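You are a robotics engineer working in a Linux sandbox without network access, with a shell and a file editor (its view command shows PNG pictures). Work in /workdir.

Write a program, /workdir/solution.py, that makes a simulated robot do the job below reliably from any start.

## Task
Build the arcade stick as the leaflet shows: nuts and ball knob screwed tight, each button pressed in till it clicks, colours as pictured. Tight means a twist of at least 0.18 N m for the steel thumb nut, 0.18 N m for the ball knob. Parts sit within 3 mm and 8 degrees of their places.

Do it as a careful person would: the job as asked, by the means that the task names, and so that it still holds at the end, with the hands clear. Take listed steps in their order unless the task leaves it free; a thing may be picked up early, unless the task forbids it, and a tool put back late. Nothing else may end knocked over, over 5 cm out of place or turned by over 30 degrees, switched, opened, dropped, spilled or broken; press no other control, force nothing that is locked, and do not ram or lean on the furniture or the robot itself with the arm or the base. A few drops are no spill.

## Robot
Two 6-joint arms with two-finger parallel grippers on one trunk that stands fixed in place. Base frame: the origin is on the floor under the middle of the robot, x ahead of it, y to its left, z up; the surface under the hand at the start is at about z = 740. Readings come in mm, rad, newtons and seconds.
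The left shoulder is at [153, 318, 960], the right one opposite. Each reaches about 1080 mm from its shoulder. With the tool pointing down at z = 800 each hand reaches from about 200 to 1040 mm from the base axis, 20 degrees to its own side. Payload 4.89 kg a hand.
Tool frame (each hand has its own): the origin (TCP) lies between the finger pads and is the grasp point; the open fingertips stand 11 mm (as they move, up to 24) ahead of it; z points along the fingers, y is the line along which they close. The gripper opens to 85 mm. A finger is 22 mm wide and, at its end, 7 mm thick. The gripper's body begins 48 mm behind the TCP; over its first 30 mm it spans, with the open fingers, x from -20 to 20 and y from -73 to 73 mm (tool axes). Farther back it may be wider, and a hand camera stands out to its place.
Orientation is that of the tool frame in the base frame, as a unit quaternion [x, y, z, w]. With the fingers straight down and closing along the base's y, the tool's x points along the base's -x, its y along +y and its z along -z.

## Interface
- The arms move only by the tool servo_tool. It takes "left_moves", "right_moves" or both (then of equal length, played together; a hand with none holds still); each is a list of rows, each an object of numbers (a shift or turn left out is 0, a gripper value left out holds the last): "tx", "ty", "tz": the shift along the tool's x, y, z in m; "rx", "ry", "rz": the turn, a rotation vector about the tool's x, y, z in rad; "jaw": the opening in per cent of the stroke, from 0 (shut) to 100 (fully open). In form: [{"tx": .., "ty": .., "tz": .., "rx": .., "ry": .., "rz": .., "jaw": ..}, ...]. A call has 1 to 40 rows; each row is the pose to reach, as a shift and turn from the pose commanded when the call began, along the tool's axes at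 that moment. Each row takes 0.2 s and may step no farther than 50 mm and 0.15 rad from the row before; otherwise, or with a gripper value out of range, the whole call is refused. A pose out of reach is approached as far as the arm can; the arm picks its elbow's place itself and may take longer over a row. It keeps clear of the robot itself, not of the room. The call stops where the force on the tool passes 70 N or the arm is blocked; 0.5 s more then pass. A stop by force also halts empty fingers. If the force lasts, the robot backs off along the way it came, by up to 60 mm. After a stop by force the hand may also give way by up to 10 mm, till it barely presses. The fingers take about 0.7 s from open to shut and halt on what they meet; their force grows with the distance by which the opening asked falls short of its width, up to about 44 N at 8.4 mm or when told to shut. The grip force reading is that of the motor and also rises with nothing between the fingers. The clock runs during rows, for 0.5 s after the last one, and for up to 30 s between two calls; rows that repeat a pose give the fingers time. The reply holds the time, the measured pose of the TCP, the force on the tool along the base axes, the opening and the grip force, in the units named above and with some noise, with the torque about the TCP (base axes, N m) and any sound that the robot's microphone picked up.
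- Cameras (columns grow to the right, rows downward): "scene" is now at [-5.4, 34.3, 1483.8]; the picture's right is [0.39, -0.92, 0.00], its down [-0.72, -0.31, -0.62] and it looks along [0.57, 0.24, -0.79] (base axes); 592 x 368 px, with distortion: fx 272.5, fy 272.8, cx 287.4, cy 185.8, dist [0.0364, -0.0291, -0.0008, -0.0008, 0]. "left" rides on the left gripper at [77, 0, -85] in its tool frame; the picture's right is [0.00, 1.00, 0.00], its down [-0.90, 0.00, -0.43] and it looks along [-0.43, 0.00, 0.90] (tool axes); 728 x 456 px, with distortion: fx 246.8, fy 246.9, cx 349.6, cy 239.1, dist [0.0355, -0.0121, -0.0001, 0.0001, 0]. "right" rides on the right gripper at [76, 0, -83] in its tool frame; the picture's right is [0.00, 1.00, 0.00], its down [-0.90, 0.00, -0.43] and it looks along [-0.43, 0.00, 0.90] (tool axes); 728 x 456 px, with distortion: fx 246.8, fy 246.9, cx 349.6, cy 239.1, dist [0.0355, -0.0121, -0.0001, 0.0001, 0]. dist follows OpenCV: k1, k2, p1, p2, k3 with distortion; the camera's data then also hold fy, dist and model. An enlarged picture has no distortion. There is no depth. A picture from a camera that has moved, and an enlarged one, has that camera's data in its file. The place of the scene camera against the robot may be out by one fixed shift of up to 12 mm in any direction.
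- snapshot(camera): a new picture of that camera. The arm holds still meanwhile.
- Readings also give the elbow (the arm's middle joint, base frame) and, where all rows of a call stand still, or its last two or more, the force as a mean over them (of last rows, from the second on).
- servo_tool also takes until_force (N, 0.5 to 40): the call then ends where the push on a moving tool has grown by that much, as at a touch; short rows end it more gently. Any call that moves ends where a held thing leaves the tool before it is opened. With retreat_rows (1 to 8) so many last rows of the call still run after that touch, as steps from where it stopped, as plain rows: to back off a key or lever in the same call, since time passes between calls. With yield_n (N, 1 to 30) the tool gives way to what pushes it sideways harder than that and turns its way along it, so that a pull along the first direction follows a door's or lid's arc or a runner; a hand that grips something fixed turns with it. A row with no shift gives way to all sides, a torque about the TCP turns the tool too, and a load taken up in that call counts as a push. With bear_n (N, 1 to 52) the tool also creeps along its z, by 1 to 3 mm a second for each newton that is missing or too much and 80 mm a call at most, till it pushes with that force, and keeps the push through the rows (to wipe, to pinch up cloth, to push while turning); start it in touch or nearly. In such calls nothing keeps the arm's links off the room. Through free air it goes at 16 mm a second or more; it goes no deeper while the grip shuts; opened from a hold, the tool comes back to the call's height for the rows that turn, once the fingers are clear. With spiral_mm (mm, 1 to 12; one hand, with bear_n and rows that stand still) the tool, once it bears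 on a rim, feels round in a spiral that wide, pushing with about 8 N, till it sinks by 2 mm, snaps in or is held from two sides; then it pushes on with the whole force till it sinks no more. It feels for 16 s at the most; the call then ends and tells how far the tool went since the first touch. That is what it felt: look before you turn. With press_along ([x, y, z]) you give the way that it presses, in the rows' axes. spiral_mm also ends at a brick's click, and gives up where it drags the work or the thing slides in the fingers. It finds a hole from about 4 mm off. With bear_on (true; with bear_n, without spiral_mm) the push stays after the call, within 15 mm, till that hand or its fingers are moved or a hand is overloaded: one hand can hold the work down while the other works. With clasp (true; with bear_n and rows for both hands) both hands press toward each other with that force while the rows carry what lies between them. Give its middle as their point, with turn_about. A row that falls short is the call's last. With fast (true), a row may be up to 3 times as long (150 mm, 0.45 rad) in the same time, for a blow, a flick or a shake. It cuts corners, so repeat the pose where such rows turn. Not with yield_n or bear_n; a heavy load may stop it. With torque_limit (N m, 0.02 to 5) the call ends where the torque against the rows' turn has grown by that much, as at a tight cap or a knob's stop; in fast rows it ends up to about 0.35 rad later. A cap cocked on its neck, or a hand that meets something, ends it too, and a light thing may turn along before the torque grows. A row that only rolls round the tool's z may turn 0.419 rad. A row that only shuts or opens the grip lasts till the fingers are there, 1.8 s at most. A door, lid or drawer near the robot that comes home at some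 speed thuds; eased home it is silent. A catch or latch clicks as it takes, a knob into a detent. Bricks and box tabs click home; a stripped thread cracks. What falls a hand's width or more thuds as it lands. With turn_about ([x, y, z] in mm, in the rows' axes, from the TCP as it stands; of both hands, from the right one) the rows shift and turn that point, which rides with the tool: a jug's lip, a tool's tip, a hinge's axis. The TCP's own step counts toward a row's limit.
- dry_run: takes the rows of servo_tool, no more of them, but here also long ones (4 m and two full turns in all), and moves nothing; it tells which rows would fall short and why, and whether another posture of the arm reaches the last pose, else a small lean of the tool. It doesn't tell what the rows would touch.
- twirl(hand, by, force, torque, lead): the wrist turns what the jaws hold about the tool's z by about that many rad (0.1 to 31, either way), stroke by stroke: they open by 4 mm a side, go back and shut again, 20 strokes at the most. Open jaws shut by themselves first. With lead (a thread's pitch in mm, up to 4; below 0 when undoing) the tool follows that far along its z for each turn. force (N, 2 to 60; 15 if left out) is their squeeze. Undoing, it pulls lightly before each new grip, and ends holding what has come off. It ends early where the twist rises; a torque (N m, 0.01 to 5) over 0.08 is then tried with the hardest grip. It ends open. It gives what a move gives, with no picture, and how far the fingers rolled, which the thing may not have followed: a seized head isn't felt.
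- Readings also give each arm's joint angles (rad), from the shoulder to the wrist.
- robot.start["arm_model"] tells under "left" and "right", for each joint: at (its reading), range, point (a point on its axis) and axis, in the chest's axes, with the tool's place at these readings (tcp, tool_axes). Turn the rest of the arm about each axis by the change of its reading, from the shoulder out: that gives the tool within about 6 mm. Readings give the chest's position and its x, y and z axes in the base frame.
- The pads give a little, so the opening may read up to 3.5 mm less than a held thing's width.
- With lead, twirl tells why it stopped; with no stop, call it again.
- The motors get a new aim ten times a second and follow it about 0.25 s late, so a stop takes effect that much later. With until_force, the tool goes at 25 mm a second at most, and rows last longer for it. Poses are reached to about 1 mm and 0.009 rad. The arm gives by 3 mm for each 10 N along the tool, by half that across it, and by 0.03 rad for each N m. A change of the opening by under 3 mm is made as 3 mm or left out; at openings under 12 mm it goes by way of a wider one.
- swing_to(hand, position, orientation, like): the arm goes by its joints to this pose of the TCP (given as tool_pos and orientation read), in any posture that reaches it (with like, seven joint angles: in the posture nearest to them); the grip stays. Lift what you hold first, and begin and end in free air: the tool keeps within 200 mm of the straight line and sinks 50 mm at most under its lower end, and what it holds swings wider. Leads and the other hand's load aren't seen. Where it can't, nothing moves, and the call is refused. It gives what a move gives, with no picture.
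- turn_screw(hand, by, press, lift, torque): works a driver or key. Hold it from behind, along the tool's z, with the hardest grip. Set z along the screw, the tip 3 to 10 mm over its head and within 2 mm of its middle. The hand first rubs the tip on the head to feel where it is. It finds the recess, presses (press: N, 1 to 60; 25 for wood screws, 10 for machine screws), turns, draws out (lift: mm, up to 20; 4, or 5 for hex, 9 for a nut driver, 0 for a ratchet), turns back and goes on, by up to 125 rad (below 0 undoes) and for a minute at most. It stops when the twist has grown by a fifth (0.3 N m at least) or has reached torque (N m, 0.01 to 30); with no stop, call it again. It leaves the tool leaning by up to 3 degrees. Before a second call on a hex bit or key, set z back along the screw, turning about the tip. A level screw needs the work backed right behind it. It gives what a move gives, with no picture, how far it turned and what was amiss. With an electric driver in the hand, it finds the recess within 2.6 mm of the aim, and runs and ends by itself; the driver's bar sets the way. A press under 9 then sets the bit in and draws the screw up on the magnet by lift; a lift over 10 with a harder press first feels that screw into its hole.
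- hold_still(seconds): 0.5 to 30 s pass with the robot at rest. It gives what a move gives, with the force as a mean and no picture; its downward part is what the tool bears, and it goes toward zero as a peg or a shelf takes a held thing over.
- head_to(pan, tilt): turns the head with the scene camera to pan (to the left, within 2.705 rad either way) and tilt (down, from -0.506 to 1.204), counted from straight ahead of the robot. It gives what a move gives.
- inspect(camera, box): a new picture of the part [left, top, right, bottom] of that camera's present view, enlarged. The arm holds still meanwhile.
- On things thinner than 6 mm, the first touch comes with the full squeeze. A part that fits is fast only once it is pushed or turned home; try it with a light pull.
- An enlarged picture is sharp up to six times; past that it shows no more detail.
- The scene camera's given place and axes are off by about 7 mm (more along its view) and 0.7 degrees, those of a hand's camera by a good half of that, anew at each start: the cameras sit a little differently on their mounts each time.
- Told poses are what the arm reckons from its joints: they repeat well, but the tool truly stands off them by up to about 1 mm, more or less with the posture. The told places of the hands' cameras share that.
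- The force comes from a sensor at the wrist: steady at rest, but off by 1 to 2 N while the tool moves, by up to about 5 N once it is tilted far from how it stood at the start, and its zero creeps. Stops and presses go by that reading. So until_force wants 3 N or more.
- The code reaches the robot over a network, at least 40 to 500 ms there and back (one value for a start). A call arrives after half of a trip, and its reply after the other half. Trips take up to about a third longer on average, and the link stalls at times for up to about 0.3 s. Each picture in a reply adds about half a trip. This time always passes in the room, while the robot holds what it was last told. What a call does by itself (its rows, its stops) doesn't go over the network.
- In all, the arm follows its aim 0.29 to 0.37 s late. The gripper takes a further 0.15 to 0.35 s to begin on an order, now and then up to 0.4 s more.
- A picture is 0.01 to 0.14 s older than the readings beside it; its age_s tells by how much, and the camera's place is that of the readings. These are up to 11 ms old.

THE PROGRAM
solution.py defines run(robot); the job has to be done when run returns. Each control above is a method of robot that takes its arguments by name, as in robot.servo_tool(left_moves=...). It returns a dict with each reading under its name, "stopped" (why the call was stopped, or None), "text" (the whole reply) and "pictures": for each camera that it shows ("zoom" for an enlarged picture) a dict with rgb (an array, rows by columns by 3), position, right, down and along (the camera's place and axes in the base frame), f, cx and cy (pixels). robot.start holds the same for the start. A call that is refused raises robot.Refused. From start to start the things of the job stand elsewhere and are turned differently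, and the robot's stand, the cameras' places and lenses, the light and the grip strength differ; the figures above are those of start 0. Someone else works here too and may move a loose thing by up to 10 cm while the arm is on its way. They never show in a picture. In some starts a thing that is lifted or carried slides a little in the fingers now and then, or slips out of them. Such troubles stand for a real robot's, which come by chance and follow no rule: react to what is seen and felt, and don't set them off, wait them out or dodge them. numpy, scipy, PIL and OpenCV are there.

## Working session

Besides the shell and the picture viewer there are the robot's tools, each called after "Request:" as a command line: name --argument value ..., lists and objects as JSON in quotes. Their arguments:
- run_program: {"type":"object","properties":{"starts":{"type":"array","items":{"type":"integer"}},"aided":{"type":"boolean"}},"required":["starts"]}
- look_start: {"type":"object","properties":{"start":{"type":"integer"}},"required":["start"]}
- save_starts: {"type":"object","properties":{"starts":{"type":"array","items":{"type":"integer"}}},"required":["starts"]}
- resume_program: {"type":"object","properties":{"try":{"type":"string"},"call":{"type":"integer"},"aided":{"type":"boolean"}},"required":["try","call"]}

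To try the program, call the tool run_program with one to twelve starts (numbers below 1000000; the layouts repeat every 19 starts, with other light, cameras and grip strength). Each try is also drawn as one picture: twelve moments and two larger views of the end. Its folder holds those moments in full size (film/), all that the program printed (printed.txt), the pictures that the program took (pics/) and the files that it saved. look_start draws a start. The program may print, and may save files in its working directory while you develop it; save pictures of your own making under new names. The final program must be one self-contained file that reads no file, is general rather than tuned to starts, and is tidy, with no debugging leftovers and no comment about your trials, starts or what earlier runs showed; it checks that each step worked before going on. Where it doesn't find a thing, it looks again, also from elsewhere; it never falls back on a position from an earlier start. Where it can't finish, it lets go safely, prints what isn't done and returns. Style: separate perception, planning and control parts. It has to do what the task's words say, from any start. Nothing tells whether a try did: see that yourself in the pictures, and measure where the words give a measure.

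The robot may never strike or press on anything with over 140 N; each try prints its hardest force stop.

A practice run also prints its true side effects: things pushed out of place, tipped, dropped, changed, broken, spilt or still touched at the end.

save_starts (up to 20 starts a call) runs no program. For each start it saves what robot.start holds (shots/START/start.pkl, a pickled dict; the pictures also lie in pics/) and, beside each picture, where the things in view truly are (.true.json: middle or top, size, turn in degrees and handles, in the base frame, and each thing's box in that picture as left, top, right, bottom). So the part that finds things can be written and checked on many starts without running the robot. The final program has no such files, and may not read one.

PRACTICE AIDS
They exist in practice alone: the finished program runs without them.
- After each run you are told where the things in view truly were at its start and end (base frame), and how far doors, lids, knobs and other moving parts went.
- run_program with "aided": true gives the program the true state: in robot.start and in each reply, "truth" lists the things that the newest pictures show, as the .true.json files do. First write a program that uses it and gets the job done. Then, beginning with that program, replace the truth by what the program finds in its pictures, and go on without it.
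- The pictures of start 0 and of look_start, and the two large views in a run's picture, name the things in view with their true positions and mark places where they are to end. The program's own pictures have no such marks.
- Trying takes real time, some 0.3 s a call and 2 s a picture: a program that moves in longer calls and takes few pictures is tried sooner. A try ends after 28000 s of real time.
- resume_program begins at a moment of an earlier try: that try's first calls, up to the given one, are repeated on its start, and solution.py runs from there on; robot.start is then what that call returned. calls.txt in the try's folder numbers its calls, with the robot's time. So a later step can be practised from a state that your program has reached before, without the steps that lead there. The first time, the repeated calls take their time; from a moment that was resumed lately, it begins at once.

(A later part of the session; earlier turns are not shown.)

```bash
cd /workdir && cat src/40_arm.py; sed -n 1,260p src/50_job.py
```

```text
# ======================================================================================================================
# Control: moving one arm and taking pictures with its camera
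# ======================================================================================================================

STROKE, SQUEEZE, PITCH = 85.0, 5.0, 1.0


class Arm:
    """One arm, with its latest readings."""

    def __init__(self, robot, side):
        self.robot, self.side, self.clicks, self.bumps = robot, side, 0, 0
        self.note(robot.start)
        picture = robot.start["pictures"][side]
        self.mount, self.fix = inverse(self.tool) @ told_camera(picture), np.eye(4)
        self.focal, self.centre = float(picture["f"]), np.array([picture["cx"], picture["cy"]], float)
        self.picture_size = np.array(picture["rgb"].shape[1::-1])

    def call(self, control, **arguments):
        try:
            return getattr(self.robot, control)(**arguments)
        except self.robot.Refused as refusal:
            raise Trouble(f"the robot refused: {refusal}") from refusal

    def note(self, reply):
        position, orientation, opening = (reply[f"{self.side}_{name}"] for name in ("tool_pos", "orientation", "grip_width"))
        self.tool, self.opening = pose(position, Rotation.from_quat(orientation).as_matrix()), float(opening)
        self.clock, self.stopped = float(reply["clock"]), reply["stopped"] or ""
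        self.clicks += any(line.startswith("heard") and "snap" in line for line in reply["text"].splitlines())
        self.bumps += "passed its limit" in self.stopped or "was blocked" in self.stopped

    def servo(self, rows, **options):
        self.note(self.call("servo_tool", **{f"{self.side}_moves": rows}, **options))

    def row(self, goal):
        step = inverse(self.tool) @ goal
        return dict(zip(("tx", "ty", "tz", "rx", "ry", "rz"), map(float, [*step[:3, 3] / 1000, *rotvec_of(step)])))

    def follow(self, poses, opening=None):
        """Moves the tool through closely spaced poses in free air."""
        while poses:
            count = next((i for i, goal in enumerate(poses) if i == 40 or norm(rotvec_of(inverse(self.tool) @ goal)) > 2), len(poses))
            rows = [self.row(goal) for goal in poses[:count]]
            if opening is not None:
                rows[0]["jaw"] = 100 * opening / STROKE
            self.servo(rows)
            if self.stopped or not self.is_at(poses[count - 1], 12):
                raise Trouble(self.stopped or "the hand did not get where it was sent")
            poses = poses[count:] and leg(self.tool, poses[count]) + poses[count + 1:]

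    def is_at(self, goal, tolerance):
        step = inverse(self.tool) @ goal
        return norm(step[:3, 3]) < tolerance and norm(rotvec_of(step)) < 0.006 + tolerance / 200

    def move(self, goal, tolerance=3.0, opening=None):
        """A straight move through free air, repeated for what is left till the tool is there."""
        for _ in range(3):
            self.follow(leg(self.tool, goal), opening)
            if self.is_at(goal, tolerance):
                return
        if not self.is_at(goal, max(tolerance, 2.0)):
            raise Trouble("the hand did not get where it was sent")

    def feel(self, goal, force, step=4.0):
        """A short, slow and straight move that ends at a touch. Tells how far from the goal it ended."""
        distance = norm(goal[:3, 3] - self.tool[:3, 3])
        self.servo([self.row(stop) for stop in leg(self.tool, goal, step=max(step, distance / 39))], until_force=force)
        return float(norm(goal[:3, 3] - self.tool[:3, 3]))

    def set_opening(self, opening):
        self.servo([{"jaw": 100 * float(np.clip(opening, 0, STROKE)) / STROKE}])

    def closes_on(self, width, widest=0.0):
        """Shuts the fingers on something, and tells whether it has that width, or else one up to the widest."""
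        self.set_opening(width - SQUEEZE)
        return width - SQUEEZE / 2 < self.opening < max(width, widest) + SQUEEZE / 2

    def bear(self, force, direction, **options):
        """Pushes with a steady force for a moment."""
        self.servo([{"tz": 0.0}] * 10, bear_n=force, press_along=list(map(float, direction @ self.tool[:3, :3])), **options)

    def ease_off(self):
        """Takes back a hard push, under which the arm has sprung away from the pose it was told."""
        self.servo([{"tz": -0.015}, {"tz": -0.03}])

    def twirl(self, radians, torque):
        """Screws the part between the fingers down its thread. Tells how far it should have gone, and whether the twist reached that torque."""
        reply = self.call("twirl", hand=self.side, by=radians, torque=torque, lead=PITCH)
        self.note(reply)
        if "hold nothing" in self.stopped:
            raise Trouble("the fingers found nothing to turn")
        return PITCH * abs(float(reply["fingers rolled"])) / (2 * np.pi), "rose to the torque" in self.stopped

    def picture(self, centre, half_height):
        """An undistorted picture of that part of the camera's view."""
        half = np.minimum(max(half_height, self.picture_size[1] / 12) * self.picture_size / self.picture_size[1], self.picture_size / 2)
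        centre = np.clip(centre, half, self.picture_size - half)
        box = [int(round(edge)) for edge in (*(centre - half), *(centre + half))]
        return View(self.call("inspect", camera=self.side, box=box)["pictures"]["zoom"], self.mount, self.fix, self.opening)

    def whole_view(self):
        return self.picture(self.picture_size / 2, self.picture_size[1] / 2)

    def wide_view(self):
        """All that the camera sees above the fingers."""
        half_height = (self.centre[1] + 20) / 2
        return self.picture(np.array([self.centre[0], half_height]), half_height)

    def close_view(self, point, radius):
        local = apply(inverse(self.tool @ self.mount @ self.fix), point)
        return self.picture(self.centre + self.focal * local[:2] / local[2], self.focal * radius / local[2])


# ======================================================================================================================
# Control: getting about, taking parts and putting them down
# ======================================================================================================================

class Hand:
    """The working arm in the room, and the part that it holds."""

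    OPEN = 60.0

    def __init__(self, arm, planner):
        self.arm, self.planner, self.room = arm, planner, planner.room
        self.load = self.hold = None

    def carried(self):
        return Thing(self.load.kind, self.arm.tool @ self.load.frame)

    def has_lost_load(self):
        return self.load is not None and self.arm.opening < self.hold.width - SQUEEZE + 1.3

    def check_load(self):
        if self.has_lost_load():
            raise Trouble("it has left the fingers")

    def travel(self, goal, opening=None, tolerance=3.0):
        """Goes to a pose in free air, around what is in the way."""
        try:
            self.arm.follow(self.planner.route(self.arm.tool, goal, max(opening or 0, self.arm.opening), self.load), opening)
            if not self.arm.is_at(goal, tolerance):
                self.arm.move(goal, tolerance)
        except Trouble:
            self.check_load()
            self.planner.misses.append(goal)
            raise
        self.check_load()

    def take(self, thing, grip):
        """Goes down from the approach pose, grips the part and lifts it over the other parts."""
        arm, room = self.arm, self.room
        self.travel(along(grip.tool, -APPROACH), grip.opening, 1.0)
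        try:
            if arm.feel(grip.tool, 5) > 3:
                raise Trouble("the fingers met something on their way to it")
            if not arm.closes_on(grip.hold.width, 0 if grip.hold.endwise else thing.kind.holds[0].width):
                raise Trouble("the fingers did not close on it as they should")
            load = gripped(thing, arm.tool, grip.hold)
            if room.on_panel(thing.middle) and arm.feel(shifted(arm.tool, 24 * room.case[:3, 2]), 15) > 3:
                raise Trouble("it does not come off the panel")
        except Trouble:
            self.planner.misses.append(grip.tool)
            arm.set_opening(grip.opening)
            raise
        self.load, self.hold = load, grip.hold
        room.loose.remove(thing)
        arm.move(shifted(arm.tool, UP * max(BOARD_Z + CASE.height + 2 - self.carried().hull[:, 2].min(), 25)), 5)
        self.check_load()

    def release(self, spare):
        """Opens the fingers, and gives the part as it was let go."""
        thing, self.load = self.carried(), None
        self.arm.set_opening(self.hold.width + spare)
        return thing

    def back_off(self, distance=APPROACH):
        self.arm.move(along(self.arm.tool, -distance), 5)

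    def put_down(self, tilt):
        """Lays the held part on a free spot of the table: at that tilt if it can, or else as it is held."""
        for tilt, least in ((tilt, Room.GROUND_GIVE), (tilt, -2), (self.carried().tilt / DEG, -4)):
            tools = list(islice(self.planner.put_poses(self.arm.tool, self.load, self.hold, tilt, least=least), 16 if tilt > 30 else 1))
            if tools:
                break
        else:
            raise Trouble("there is no room to put it down")
        tool = next((tool for tool in tools if self.planner.is_handy(tool, self.load)), tools[0])
        self.travel(shifted(tool, 45 * UP))
        if self.arm.feel(shifted(tool, 5 * UP), 4) < 2:
            self.arm.feel(shifted(tool, -4 * UP), 3, step=1.0)
        self.check_load()
        self.room.loose.append(self.release(14))
        self.back_off()

    def free_up(self):
        """Gets the hand clear and empty, whatever it was doing. If it has lost its part, tells where."""
        lost_at = None
        for _ in range(4):
            if self.has_lost_load():
                lost_at = self.release(RELEASE).middle
            with suppress(Trouble):
                if self.planner.clearance([self.arm.tool], self.arm.opening, self.load, margin=-1)[0] < 15:
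                    way_out = -self.arm.tool[:3, 2] if self.load is None else UP
                    self.arm.feel(shifted(self.arm.tool, APPROACH * way_out), 20)
                if self.load is not None:
                    self.put_down(0)
                return lost_at
        raise Lost("the hand cannot be freed")


# ======================================================================================================================
# The job: finding out how things stand
# ======================================================================================================================

class Scout:
    """Takes the hand's camera about and keeps the knowledge of the room up to date."""

    NEAR_BOARD, WHOLE_MAT = ((-200, -500), (200, 480)), ((-380, -570), (350, 560))
    MOST_SECONDS, MOST_BUMPS = 3300, 3

    def __init__(self, hand):
        self.hand, self.arm, self.planner, self.room = hand, hand.arm, hand.planner, hand.room
        self.failures = []

    def screened(self, view):
        view.screens = [self.room.screen()]
        return view

    def look(self, target, distance, sight=UP, yaw=None):
        if self.arm.clock > self.MOST_SECONDS or self.arm.bumps >= self.MOST_BUMPS:
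            raise Lost("too much has gone wrong to go on")
        self.hand.travel(self.planner.viewpoint(self.arm.tool, target, distance, sight, yaw), None if self.hand.load else Hand.OPEN, 10)
        return self.screened(self.arm.wide_view())

    def get_acquainted(self, first_view):
        """Measures the camera's place on the hand, the case, the board and the leaflet, and maps the parts."""
        arm, room, views, mounts = self.arm, self.room, [], []
        for yaw, tilt, distance in ((-110, 25, 220), (-60, 0, 280), (-20, 35, 200), (30, 0, 190), (70, 30, 240), (130, 10, 220)):
            with suppress(Trouble):
                views.append(self.look(room.case[:3, 3], distance, heading(yaw * DEG + np.pi, tilt * DEG), yaw * DEG))
                views[-1].screens = []
                mounts.append(inverse(arm.tool) @ views[-1].told)
        arm.fix, room.case = calibrate(views, room.case)
        arm.mount = pose(np.mean(mounts, 0)[:3, 3], Rotation.from_matrix(np.array(mounts)[:, :3, :3]).mean().as_matrix())
        for view in [first_view] + views:
            self.screened(view).camera = view.told @ arm.fix
        room.board = refine_board([first_view] + views, room.board)
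        room.leaflet = room.board @ pose(Room.LEAFLET_FOOT)
        leaflet = find_leaflet([first_view, self.look(apply(room.board, [200, 0, 120]), 330, heading(np.pi, 0.9), 0)], room.leaflet)
        if leaflet is not None:
            room.leaflet, room.leaflet_doubt = leaflet, np.array([2.0, 2.0])
        self.survey(*self.NEAR_BOARD)

    def survey(self, low, high, sight=UP):
        """Maps the parts on a stretch of the table, given from the middle of the board."""
        room = self.room
        x, y = np.meshgrid(np.arange(low[0], high[0] + 1, 20), np.arange(low[1], high[1] + 1, 20))
        cells = apply(room.board, np.stack([x.ravel(), y.ravel(), 0 * x.ravel()], 1))
        cells[:, 2] = room.ground(cells) + 12
        cells = cells[(CASE.distance(apply(inverse(room.case), cells)) > 12) & (room.leaflet_distance(cells) > 8)]
        while len(cells):
            patch = cells[(abs(cells - cells[0]) < (210, 290, 50)).all(1)]
            target = patch[np.argmin(norm(patch - patch.mean(0)))]
            done = norm(cells - target) < 50
            with suppress(Trouble):
                view = self.look(target, 310, sight, yaw=0)
                room.loose = Finder(view, room).revised(room.loose)
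                done |= (unit(view.eye - cells)[:, 2] > 0.7) & view.shows(cells, 40)
            cells = cells[~done]

    def survey_around(self, point):
        middle = self.room.on_board(point)[:2]
        self.survey(np.maximum(middle - 160, self.WHOLE_MAT[0]), np.minimum(middle + 160, self.WHOLE_MAT[1]))

    def survey_panel(self, kind, sight=UP):
        """Maps the parts of this kind that lie on the panel."""
        for x in (-70, 70):
            with suppress(Trouble):
                view = self.look_at_panel((x, 0, 0), sight)
                self.room.loose = PanelFinder(view, self.room, kind).revised(self.room.loose)

    def finder(self, view, thing):
        return PanelFinder(view, self.room, thing.kind) if self.room.on_panel(thing.middle) else Finder(view, self.room)

    def examine(self, rough, sight):
        """Has a close look at a thing and what lies around it. Gives the picture's finder and the new sightings."""
        if rough.kind is BALL and rough.tilt > 30 * DEG:
            sight = unit(0.9 * sight - rough.frame[:3, 2])
        finder = self.finder(self.look(rough.middle, 270 if rough.kind is LEVER else 220, sight), rough)
        known, rough.trust = self.room.loose, 0.0
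        self.room.loose = finder.revised(known, near=rough.middle, within=120)
        return finder, [thing for thing in self.room.loose if thing not in known]

    def find_hole(self, ball, first_view):
        """Looks at a ball from all round, since a hole that faces sideways does not show from above."""
        for yaw in (60, 180, 300):
            if ball.tilt < DEG:
                with suppress(Trouble):
                    view = self.look(ball.middle, 190, heading(yaw * DEG, 50 * DEG))
                    frame = fit(BALL.shape, ball.frame, [first_view, view], (4, 2, 1), (3, 3, 3), (1e-3, 1e-3, 1e-3))
                    if support_of(BALL.shape, frame, [view], 0.7) > 0.4:
                        ball.frame = with_hole(frame, [view])

    def is_doubtful(self, thing):
        needed = sum(place.kind is thing.kind for place in LEAFLET) - sum(place.kind is thing.kind for place in self.room.fitted)
        return thing.kind is not STAND and (thing.trust < 0.5 or sum(other.kind is thing.kind for other in self.room.loose) > needed)

    def failures_at(self, thing):
        return sum(norm(thing.middle - point) < 30 for point in self.failures)

    def awkwardness(self, thing, kind):
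        """The order to look at things in: the handiest of this kind first, and then those most likely to have been mistaken."""
        effort = 2 * self.failures_at(thing) + norm(thing.middle - self.arm.tool[:3, 3]) / 1000
        if thing.kind is not kind:
            return effort + 10 + 3 * thing.trust
        return effort - 5 * self.room.on_panel(thing.middle) + (thing.tilt > 10 * DEG) - thing.trust

    def locate(self, kind):
        """Finds a part of this kind, looking ever wider and from other sides. Gives it with the finder of its close picture."""
        def slant(turns):
            return heading(np.pi + 2.1 * turns, 22 * DEG * (turns > 0))

        for round_, area in enumerate((None, None, self.NEAR_BOARD, self.WHOLE_MAT, self.WHOLE_MAT)):
            examined = []
            if area is not None:
                self.survey_panel(kind, slant(round_))
                self.survey(*area, slant((round_ != 3) * round_))
            for _ in range(6):
                candidates = [thing for thing in self.room.loose if (thing.kind is kind or self.is_doubtful(thing))
                              and all(norm(thing.middle - point) > 15 for point in examined)]
                if not candidates:
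                    break
                rough = min(candidates, key=lambda thing: self.awkwardness(thing, kind))
                examined.append(rough.middle)
                with suppress(Trouble):
                    finder, sightings = self.examine(rough, slant(round_ + self.failures_at(rough)))
                    for thing in sightings:
                        if thing.kind is kind and norm(thing.middle - rough.middle) < 30:
                            if kind is BALL:
                                self.find_hole(thing, finder.view)
                            return thing, finder
        raise Lost(f"no {kind.name} was found")

    def second_look(self, thing, finder):
        """Checks a part from where the hand is now, and puts the result in the map.

        A part that has been found on the same spot time and again needs no more proof than that something shows there.
        """
        room = self.room
        second = self.finder(self.screened(self.arm.close_view(thing.middle, 85 if thing.kind is LEVER else 60)), thing)
        seen = confirm(thing, [finder, second])
        if seen is None and (self.failures_at(thing) < 3 or second.shows_nothing_at(thing)):
            raise Trouble("it is not as it was seen")
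        seen = seen or thing
        seen.frame = shifted(seen.frame, UP * np.clip(-room.ground_distance(seen.hull).min(), 0, 2))
        room.loose[room.loose.index(thing)] = seen
        if seen.kind is not thing.kind:
            raise Trouble(f"what looked like it is a {seen.kind.name}")
        return seen

    def masked(self, view, but=None):
        """The picture without what the held part and the fitted parts cover."""
        view, load = copy.copy(view), self.hand.load
        solids = [(place.kind.shape, self.room.case @ place.frame) for place in self.room.fitted if place.kind is not but]
        for shape, frame in solids + ([(load.kind.shape, view.tool @ load.frame)] if load else []):
            view.blind = view.blind | view.covered_by(shape, frame, 1.5)
        return view

    def track_case(self, view):
        """Brings the case's pose up to date, and tells whether the picture shows it where it was."""
        views = [self.masked(view)]
        views[0].screens = []
        case = fit(CASE, self.room.case, views, (4, 2.5, 1.5, 1, 0.7), (2, 2, 1), (0.005, 0.005, 0.01), self.room.case[:3, :3])
```

```bash
cd /workdir && sed -n 261,520p src/50_job.py; cat build.sh; cat devsrc/record.py
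```

```text
        if support_of(CASE, case, views) < 0.45:
            return False
        self.room.case = case
        return True

    def find_case_again(self):
        for distance, yaw in ((400, 0), (420, 90), (420, -90)):
            with suppress(Trouble):
                self.look(self.room.case[:3, 3], distance, yaw=yaw * DEG)
                view = self.arm.whole_view()
                self.room.case = next(case for case in (find_case(view), self.room.case) if case is not None)
                if self.track_case(view):
                    return
        raise Lost("the case is not to be found")

    def look_at_panel(self, point, sight=UP):
        """A picture of the panel around a point given in its frame."""
        for _ in range(2):
            view = self.look(apply(self.room.case, point), 220, sight)
            if self.track_case(view):
                return self.screened(view)
            self.find_case_again()
        raise Trouble("the panel was not seen")

    def lever_spot(self, view):
        """Where a picture shows the fitted lever on the panel, or None."""
        case, views = self.room.case, [self.masked(view, LEVER)]
        frame = fit(LEVER.shape, case @ LEAFLET[0].frame, views, (2, 1.2, 0.7, 0.5), (0.6, 0.6, 0.1), (0.002, 0.002, 0.02), case[:3, :3])
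        return (inverse(case) @ frame)[:2, 3] if support_of(LEVER.shape, frame, views) > 0.3 else None

    def sees_in_place(self, place):
        """Whether a part sits in its place, fast or not, as seen from where the hand is or else from two other sides."""
        middle = apply(self.room.case @ place.frame, place.kind.shape.middle)
        if norm(middle - self.arm.tool[:3, 3]) < 90 and sits(place, self.room.case, self.screened(self.arm.close_view(middle, 75))):
            return True
        for yaw in (120, 240):
            with suppress(Trouble):
                view = self.look_at_panel(place.frame[:3, 3], heading(yaw * DEG, 25 * DEG))
                if sits(place, self.room.case, view):
                    return True
        return False


# ======================================================================================================================
# The job: building the stick
# ======================================================================================================================

class Builder:
    """Fits the parts one by one."""

    HOVER, TORQUE, TRIES = 35.0, 0.3, 10

    def __init__(self, scout):
        self.scout, self.hand, self.arm, self.planner, self.room = scout, scout.hand, scout.arm, scout.planner, scout.room

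    def add(self, place):
        """Fetches a part, sets it in its place and makes it fast. When a step goes wrong, it takes stock and goes on from there."""
        clicks, aimed = self.arm.clicks, None
        for _ in range(self.TRIES):
            try:
                if aimed is None:
                    self.fetch(place)
                    aimed = self.set_in(place)
                else:
                    self.hand.travel(along(self.planner.around(self.arm.tool, aimed), -APPROACH))
                if place.kind in BUTTONS:
                    self.press_home(aimed, clicks)
                elif place.kind in THREADED:
                    self.screw_tight(aimed)
                elif not self.scout.sees_in_place(aimed):
                    raise Trouble("it is not in its place")
                self.room.fitted.append(place)
                return
            except Trouble as trouble:
                print(f"{place.kind.name}: {trouble}")
                aimed = self.take_stock(place, aimed)
        raise Lost(f"the {place.kind.name} could not be fitted")

    def take_stock(self, place, aimed):
        """Frees the hand and looks for a part that it has let go of. Gives the place if the part sits there, or else None."""
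        room, scout = self.room, self.scout
        lost_at = self.hand.free_up()
        if lost_at is None and aimed is None:
            return None
        lost_at = apply(room.case, place.frame[:3, 3]) if lost_at is None else lost_at
        if CASE.distance(apply(inverse(room.case), lost_at)) < 120:
            if scout.sees_in_place(aimed or place):
                return aimed or place
            scout.survey_panel(place.kind)
        scout.survey_around(lost_at)
        return None

    def fetch(self, place):
        """Ends with a part in the fingers that can go in that place. One that lies badly is set upright first."""
        for _ in range(5):
            thing, finder = self.scout.locate(place.kind)
            self.scout.failures.append(thing.middle)
            grip = self.planner.pick(self.arm.tool, thing, place)
            self.hand.travel(along(grip.tool, -APPROACH), grip.opening)
            thing = self.scout.second_look(thing, finder)
            grip = self.planner.pick(self.arm.tool, thing, place)
            self.hand.take(thing, grip)
            self.scout.failures.pop()
            if thing.kind is WASHER and abs(thing.frame[2, 3] - BOARD_Z - STAND_TOP) < 5:
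                self.room.loose.append(Thing(STAND, shifted(thing.frame, -STAND_TOP * UP), trust=1.0))
            if grip.put_tilt is None:
                return
            self.hand.put_down(grip.put_tilt)
        raise Trouble("it does not stay upright")

    def foot(self, tool):
        """Where the held part's foot is, in the panel's frame, with the tool in that pose."""
        return (inverse(self.room.case) @ tool @ self.hand.load.frame)[:3, 3]

    def seat(self, place, height=None, keep_yaw=True):
        """The tool pose that has the held part over its place: with its foot at that height, or else as deep as it can go."""
        tool = self.planner.seat(self.arm.tool, self.hand.load, self.hand.hold, place, keep_yaw)
        if tool is None:
            raise Trouble("it cannot be set in as it is held")
        return tool if height is None else shifted(tool, self.room.case[:3, 2] * (height - self.foot(tool)[2]))

    def aim(self, place):
        """Hovers over the place and measures both it and the held part from there. Gives the place as it truly is."""
        hand, scout = self.hand, self.scout
        for _ in range(3):
            hand.travel(self.seat(place, place.entry + self.HOVER, False))
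            hand.load = fit_in_fingers(hand.load, self.arm.close_view(hand.carried().middle, 1.3 * place.kind.shape.radius + 15))
            view = self.arm.wide_view()
            if scout.track_case(view):
                spot = scout.lever_spot(view) if place.kind in (SLEEVE, WASHER, BALL) else None
                return place if spot is None else replace(place, x=spot[0], y=spot[1])
            scout.find_case_again()
        raise Trouble("its place was not seen")

    def set_in(self, place):
        """Lowers the held part into its place and lets go. Gives the place as it truly is."""
        arm, hand = self.arm, self.hand
        lowest = place.z + (2 if place.kind in THREADED else -4)
        for _ in range(2):
            aimed = self.aim(place)
            goal, normal = self.seat(aimed), self.room.case[:3, 2]
            arm.move(shifted(goal, normal * (place.entry + 4 - self.foot(goal)[2])), 0.3)
            arm.feel(goal, 10, step=1.5)
            hand.check_load()
            if self.foot(arm.tool)[2] > place.caught:
                arm.bear(10, -normal, spiral_mm=4)
                hand.check_load()
            x, y, height = self.foot(arm.tool)
            if lowest < height < place.caught and np.hypot(x - aimed.x, y - aimed.y) < 5.5:
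                hand.release(RELEASE)
                hand.back_off(35)
                return aimed
            arm.feel(shifted(arm.tool, normal * (place.entry + 20 - height)), 20)
            hand.check_load()
        raise Trouble("it did not go into its place")

    def in_line(self, place, height):
        """The tool pose on the axis of a place, turned as the tool is now, with the TCP at that height over the panel."""
        rotation = turn(swing(self.arm.tool[:3, 2], -self.room.case[:3, 2])) @ self.arm.tool[:3, :3]
        return pose(apply(self.room.case, (place.x, place.y, height)), rotation)

    def touch(self, place, expected):
        """Feels with the shut fingertips for the top of a part that stands about so far over its seat. Tells how far it truly does."""
        arm, top = self.arm, place.z + place.kind.shape.height + fingertip(0)
        arm.move(self.in_line(place, top + expected + 14))
        arm.set_opening(0)
        if arm.feel(self.in_line(place, top + expected + 4), 4, step=3) < 1.5:
            arm.feel(self.in_line(place, top - 4), 4, step=1)
        height = apply(inverse(self.room.case), arm.tool[:3, 3])[2] - top
        if height < -2.5:
            raise Trouble("it is not in its place")
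        return height

    def press_home(self, place, clicks):
        """Presses a button in till one more click than so many has been heard."""
        self.touch(place, 2)
        for force in (25, 35, 44, 52):
            if self.arm.clicks == clicks:
                self.arm.bear(force, -self.room.case[:3, 2])
        self.arm.ease_off()
        self.hand.back_off(20)
        if self.arm.clicks == clicks:
            raise Trouble("it did not click")

    def screw_tight(self, place):
        """Turns a nut or the ball down its thread till it sits on its seat and takes the torque."""
        arm, hold = self.arm, place.kind.holds[0]
        left = self.touch(place, 7)
        for _ in range(6):
            if arm.opening < hold.width:
                self.hand.back_off(8)
                arm.set_opening(hold.width + 12)
            arm.move(self.in_line(place, place.z + left + hold.height - hold.depth + 1 + fingertip(hold.width)), 0.4)
            gone, tight = arm.twirl(31, self.TORQUE)
            if tight:
                there = arm.closes_on(hold.width)
                arm.set_opening(hold.width + 12)
                if not there:
                    raise Trouble("it is not on its thread")
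            left = self.touch(place, 1) if tight else max(left - gone, 0.5)
            if tight and left < 2.5:
                self.hand.back_off(35)
                return
        raise Trouble("it does not get tight")


def get_ready(robot):
    """Takes the right arm out of the way and lets the left one get to know the room. Gives its scout."""
    shoulders = {side: np.array(robot.start["arm_model"][side]["point"][0]) + robot.start["chest position"] for side in ("left", "right")}
    idle, arm = Arm(robot, "right"), Arm(robot, "left")
    idle.move(pose(shoulders["right"] + [340, -90, 150], idle.tool[:3, :3]), 10)
    kinematics = Kinematics(robot.start["arm_model"]["left"], np.array(robot.start["chest position"]))
    for x, y in ((390, 80), (300, 80), (480, 80), (390, 200), (390, -40)):
        try:
            arm.move(shifted(arm.tool, UP * max(shoulders["left"][2] + 100 - arm.tool[2, 3], 0)), 10)
            arm.move(pose(shoulders["left"] + [x, y, 260], tool_axes(0)), 10, STROKE)
            view = arm.whole_view()
            case = find_case(view)
            board = None if case is None else find_board(view, case)
            if board is not None:
                scout = Scout(Hand(arm, Planner(kinematics, Room(board, case))))
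                scout.get_acquainted(view)
                return scout
        except Trouble as trouble:
            print(f"getting ready: {trouble}")
    raise Lost("the case and the board were not found")


def leave(hand):
    """Ends with the hand empty and well clear of the work."""
    with suppress(Trouble, Lost):
        hand.free_up()
        hand.travel(shifted(hand.arm.tool, UP * max(hand.room.case[2, 3] + 170 - hand.arm.tool[2, 3], 0)), Hand.OPEN, 10)


def run(robot):
    scout, todo = None, list(LEAFLET)
    try:
        scout = get_ready(robot)
        builder = Builder(scout)
        while todo:
            builder.add(todo[0])
            todo.pop(0)
    except (Trouble, Lost) as reason:
        print(f"Stopped, since {reason}.")
    if scout is not None:
        leave(scout.hand)
    print("Not fitted: " + ", ".join(place.kind.name for place in todo) if todo else "The arcade stick is built.")
#!/bin/bash
# ./build.sh [dev files...]  -> solution.py
cd /workdir; cat src/*.py > solution.py; for f in "$@"; do cat devsrc/$f.py >> solution.py; done; python3 -m py_compile solution.py && wc -l solution.py


# ---------------- development recorder ----------------
import pickle, time, traceback, functools
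np.set_printoptions(precision=1, suppress=True, linewidth=170)
REC = dict(views=[], calls=[], tag='', truth=None, clock=0, log=[], hand=None)
T0 = time.time(); CHAOS = None
class Capped(BaseException): pass
class Spy:
    def __init__(s, robot): s._r = robot; s.start = robot.start; s.Refused = robot.Refused; REC['truth'] = robot.start.get('truth')
    def __getattr__(s, name):
        def call(**kw):
            if len(REC['calls']) > 2200 or time.time() - T0 > 9000: raise Capped()
            if CHAOS: kw = CHAOS(s._r, name, kw)
            r = getattr(s._r, name)(**kw)
            if r.get('truth') is not None: REC['truth'] = r['truth']
            REC['clock'] = r.get('clock', REC['clock'])
            REC['calls'].append((name, kw, {k: v for k, v in r.items() if k not in ('pictures', 'truth')}))
            for line in r['text'].splitlines():
                if line.startswith('heard') or 'left the' in line: log('   ', line[:150])
            return r
        return call
def plain(t): return None if t is None else (t.kind.name, t.frame, t.score, t.trust)
def snapshot():
    h = REC['hand']
    if h is None: return None
    room = h.room
    return dict(board=room.board, case=room.case, leaflet=room.leaflet, doubt=room.leaflet_doubt, loose=[plain(t) for t in room.loose], load=plain(h.load),
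                fitted=[LEAFLET.index(p) for p in room.fitted])
_picture = Arm.picture
def picture(self, *a):
    v = _picture(self, *a); v.index = len(REC['views'])
    REC['views'].append(dict(tag=REC['tag'], told=v.told, tool=self.tool, mount=self.mount, fix=self.fix, f=v.f, centre=v.centre, opening=v.opening,
        truth=REC['truth'], clock=REC['clock'], call=len(REC['calls']), caller=[f.name for f in traceback.extract_stack()[:-1] if f.name != 'traced'][-6:], room=snapshot()))
    return v
Arm.picture = picture
def dump():
    pickle.dump({k: v for k, v in REC.items() if k != 'hand'}, open('rec.pkl', 'wb')); open('log.txt', 'w').write('\n'.join(REC['log']))
def log(*a):
    REC['log'].append('[%d s c%d p%d] ' % (REC['clock'], len(REC['calls']), len(REC['views'])) + ' '.join(map(str, a)))
_print = print
def print(*a):
    log('PRINT', *a); _print(REC['log'][-1][:200])
def show(x):
    if isinstance(x, Thing): return f'<{x.kind.name} {x.middle} t{x.tilt / DEG:.0f} s{x.score:.2f} tr{x.trust:.2f}>'
    if isinstance(x, Place): return f'<place {x.kind.name} {x.x:.2f} {x.y:.2f}>'
    if isinstance(x, Grip): return f'<grip w{x.hold.width} o{x.opening:.0f} lean{angle(x.tool[:3, 2], -UP) / DEG:.0f} c{x.cost:.1f} put{x.put_tilt}>'
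    if isinstance(x, Kind): return x.name
    if isinstance(x, np.ndarray): return str(x[:3, 3]) if x.shape == (4, 4) else str(x)
    if isinstance(x, (tuple, list)): return '(' + ' '.join(show(y) for y in x) + ')'
    if isinstance(x, float): return f'{x:.2f}'
    return str(x) if isinstance(x, (int, str, bool, np.bool_, type(None))) else '.'
def trace(owner, name, extra=lambda *a: ''):
    f = globals()[name] if owner is None else getattr(owner, name)
    def traced(*a, **k):
        t = time.process_time()
        try: r = f(*a, **k)
        except Exception as e: log(name, show(a[owner is not None:]), 'RAISED', repr(e)[:200]); raise
        log(name, show(a[owner is not None:]), k or '', '->', show(r), extra(*a), 'cpu %.1f' % (time.process_time() - t) if time.process_time() - t > 1 else ''); return r
    globals().__setitem__(name, traced) if owner is None else setattr(owner, name, traced)
def armstate(arm, *a):
    r = REC['calls'][-1][2]
    return f'at {arm.tool[:3, 3]} F{r.get("left_wrist_force")} w{arm.opening} {(arm.stopped or "")[:90]} ' + ' '.join(l for l in r['text'].splitlines() if l.split(':')[0] in ('fingers rolled', 'strokes') or 'touch' in l)
for _n in ('feel', 'bear', 'twirl', 'closes_on'): trace(Arm, _n, armstate)
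for _n in ('examine', 'locate', 'second_look', 'lever_spot', 'find_case_again', 'sees_in_place'): trace(Scout, _n)
trace(Scout, 'find_hole', lambda s, b, v: show(b))
for _n in ('survey', 'survey_panel'): trace(Scout, _n, lambda s, *a: ' '.join(f'{k.name[:5]}{sum(t.kind is k for t in s.room.loose)}' for k in KINDS + (UNKNOWN,)))
trace(Scout, 'track_case', lambda s, v: f'{np.round(s.room.case[:3, 3], 2).tolist()} yaw {yaw_of(s.room.case) / DEG:.2f} tilt {angle(s.room.case[:3, 2], UP) / DEG:.2f} sup {support_of(CASE, s.room.case, [s.masked(v)]):.2f}')
trace(Planner, 'pick'); trace(None, 'fit_in_fingers')
for _n in ('put_down', 'free_up', 'take'): trace(Hand, _n)
trace(None, 'sits', lambda p, c, v: 'sup ' + ' '.join('%.2f' % support_of(p.kind.shape, fit(p.kind.shape, along(c @ p.frame, r), [v], (1.5, 1, 0.7), (0.4, 0.4, 0.5), (0.005, 0.005, 0.02), c[:3, :3]), [v]) for r in (0, 3, 6)))
for _n in ('set_in', 'take_stock', 'touch'): trace(Builder, _n)
_init = Hand.__init__
def init(self, *a): _init(self, *a); REC['hand'] = self
Hand.__init__ = init
_add = Builder.add
def add(self, place): REC['tag'] = '%d %s' % (LEAFLET.index(place), place.kind.name); log('=====', REC['tag']); _add(self, place); dump()
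Builder.add = add
_run = run
def run(robot):
    try: _run(Spy(robot))
    except (Exception, Capped) as e: log(traceback.format_exc()); print('FAILED', repr(e))
    finally: print('end', len(REC['hand'].room.fitted) if REC['hand'] else None); dump()
```

```bash
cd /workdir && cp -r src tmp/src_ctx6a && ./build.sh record
```

```text
2191 solution.py
```

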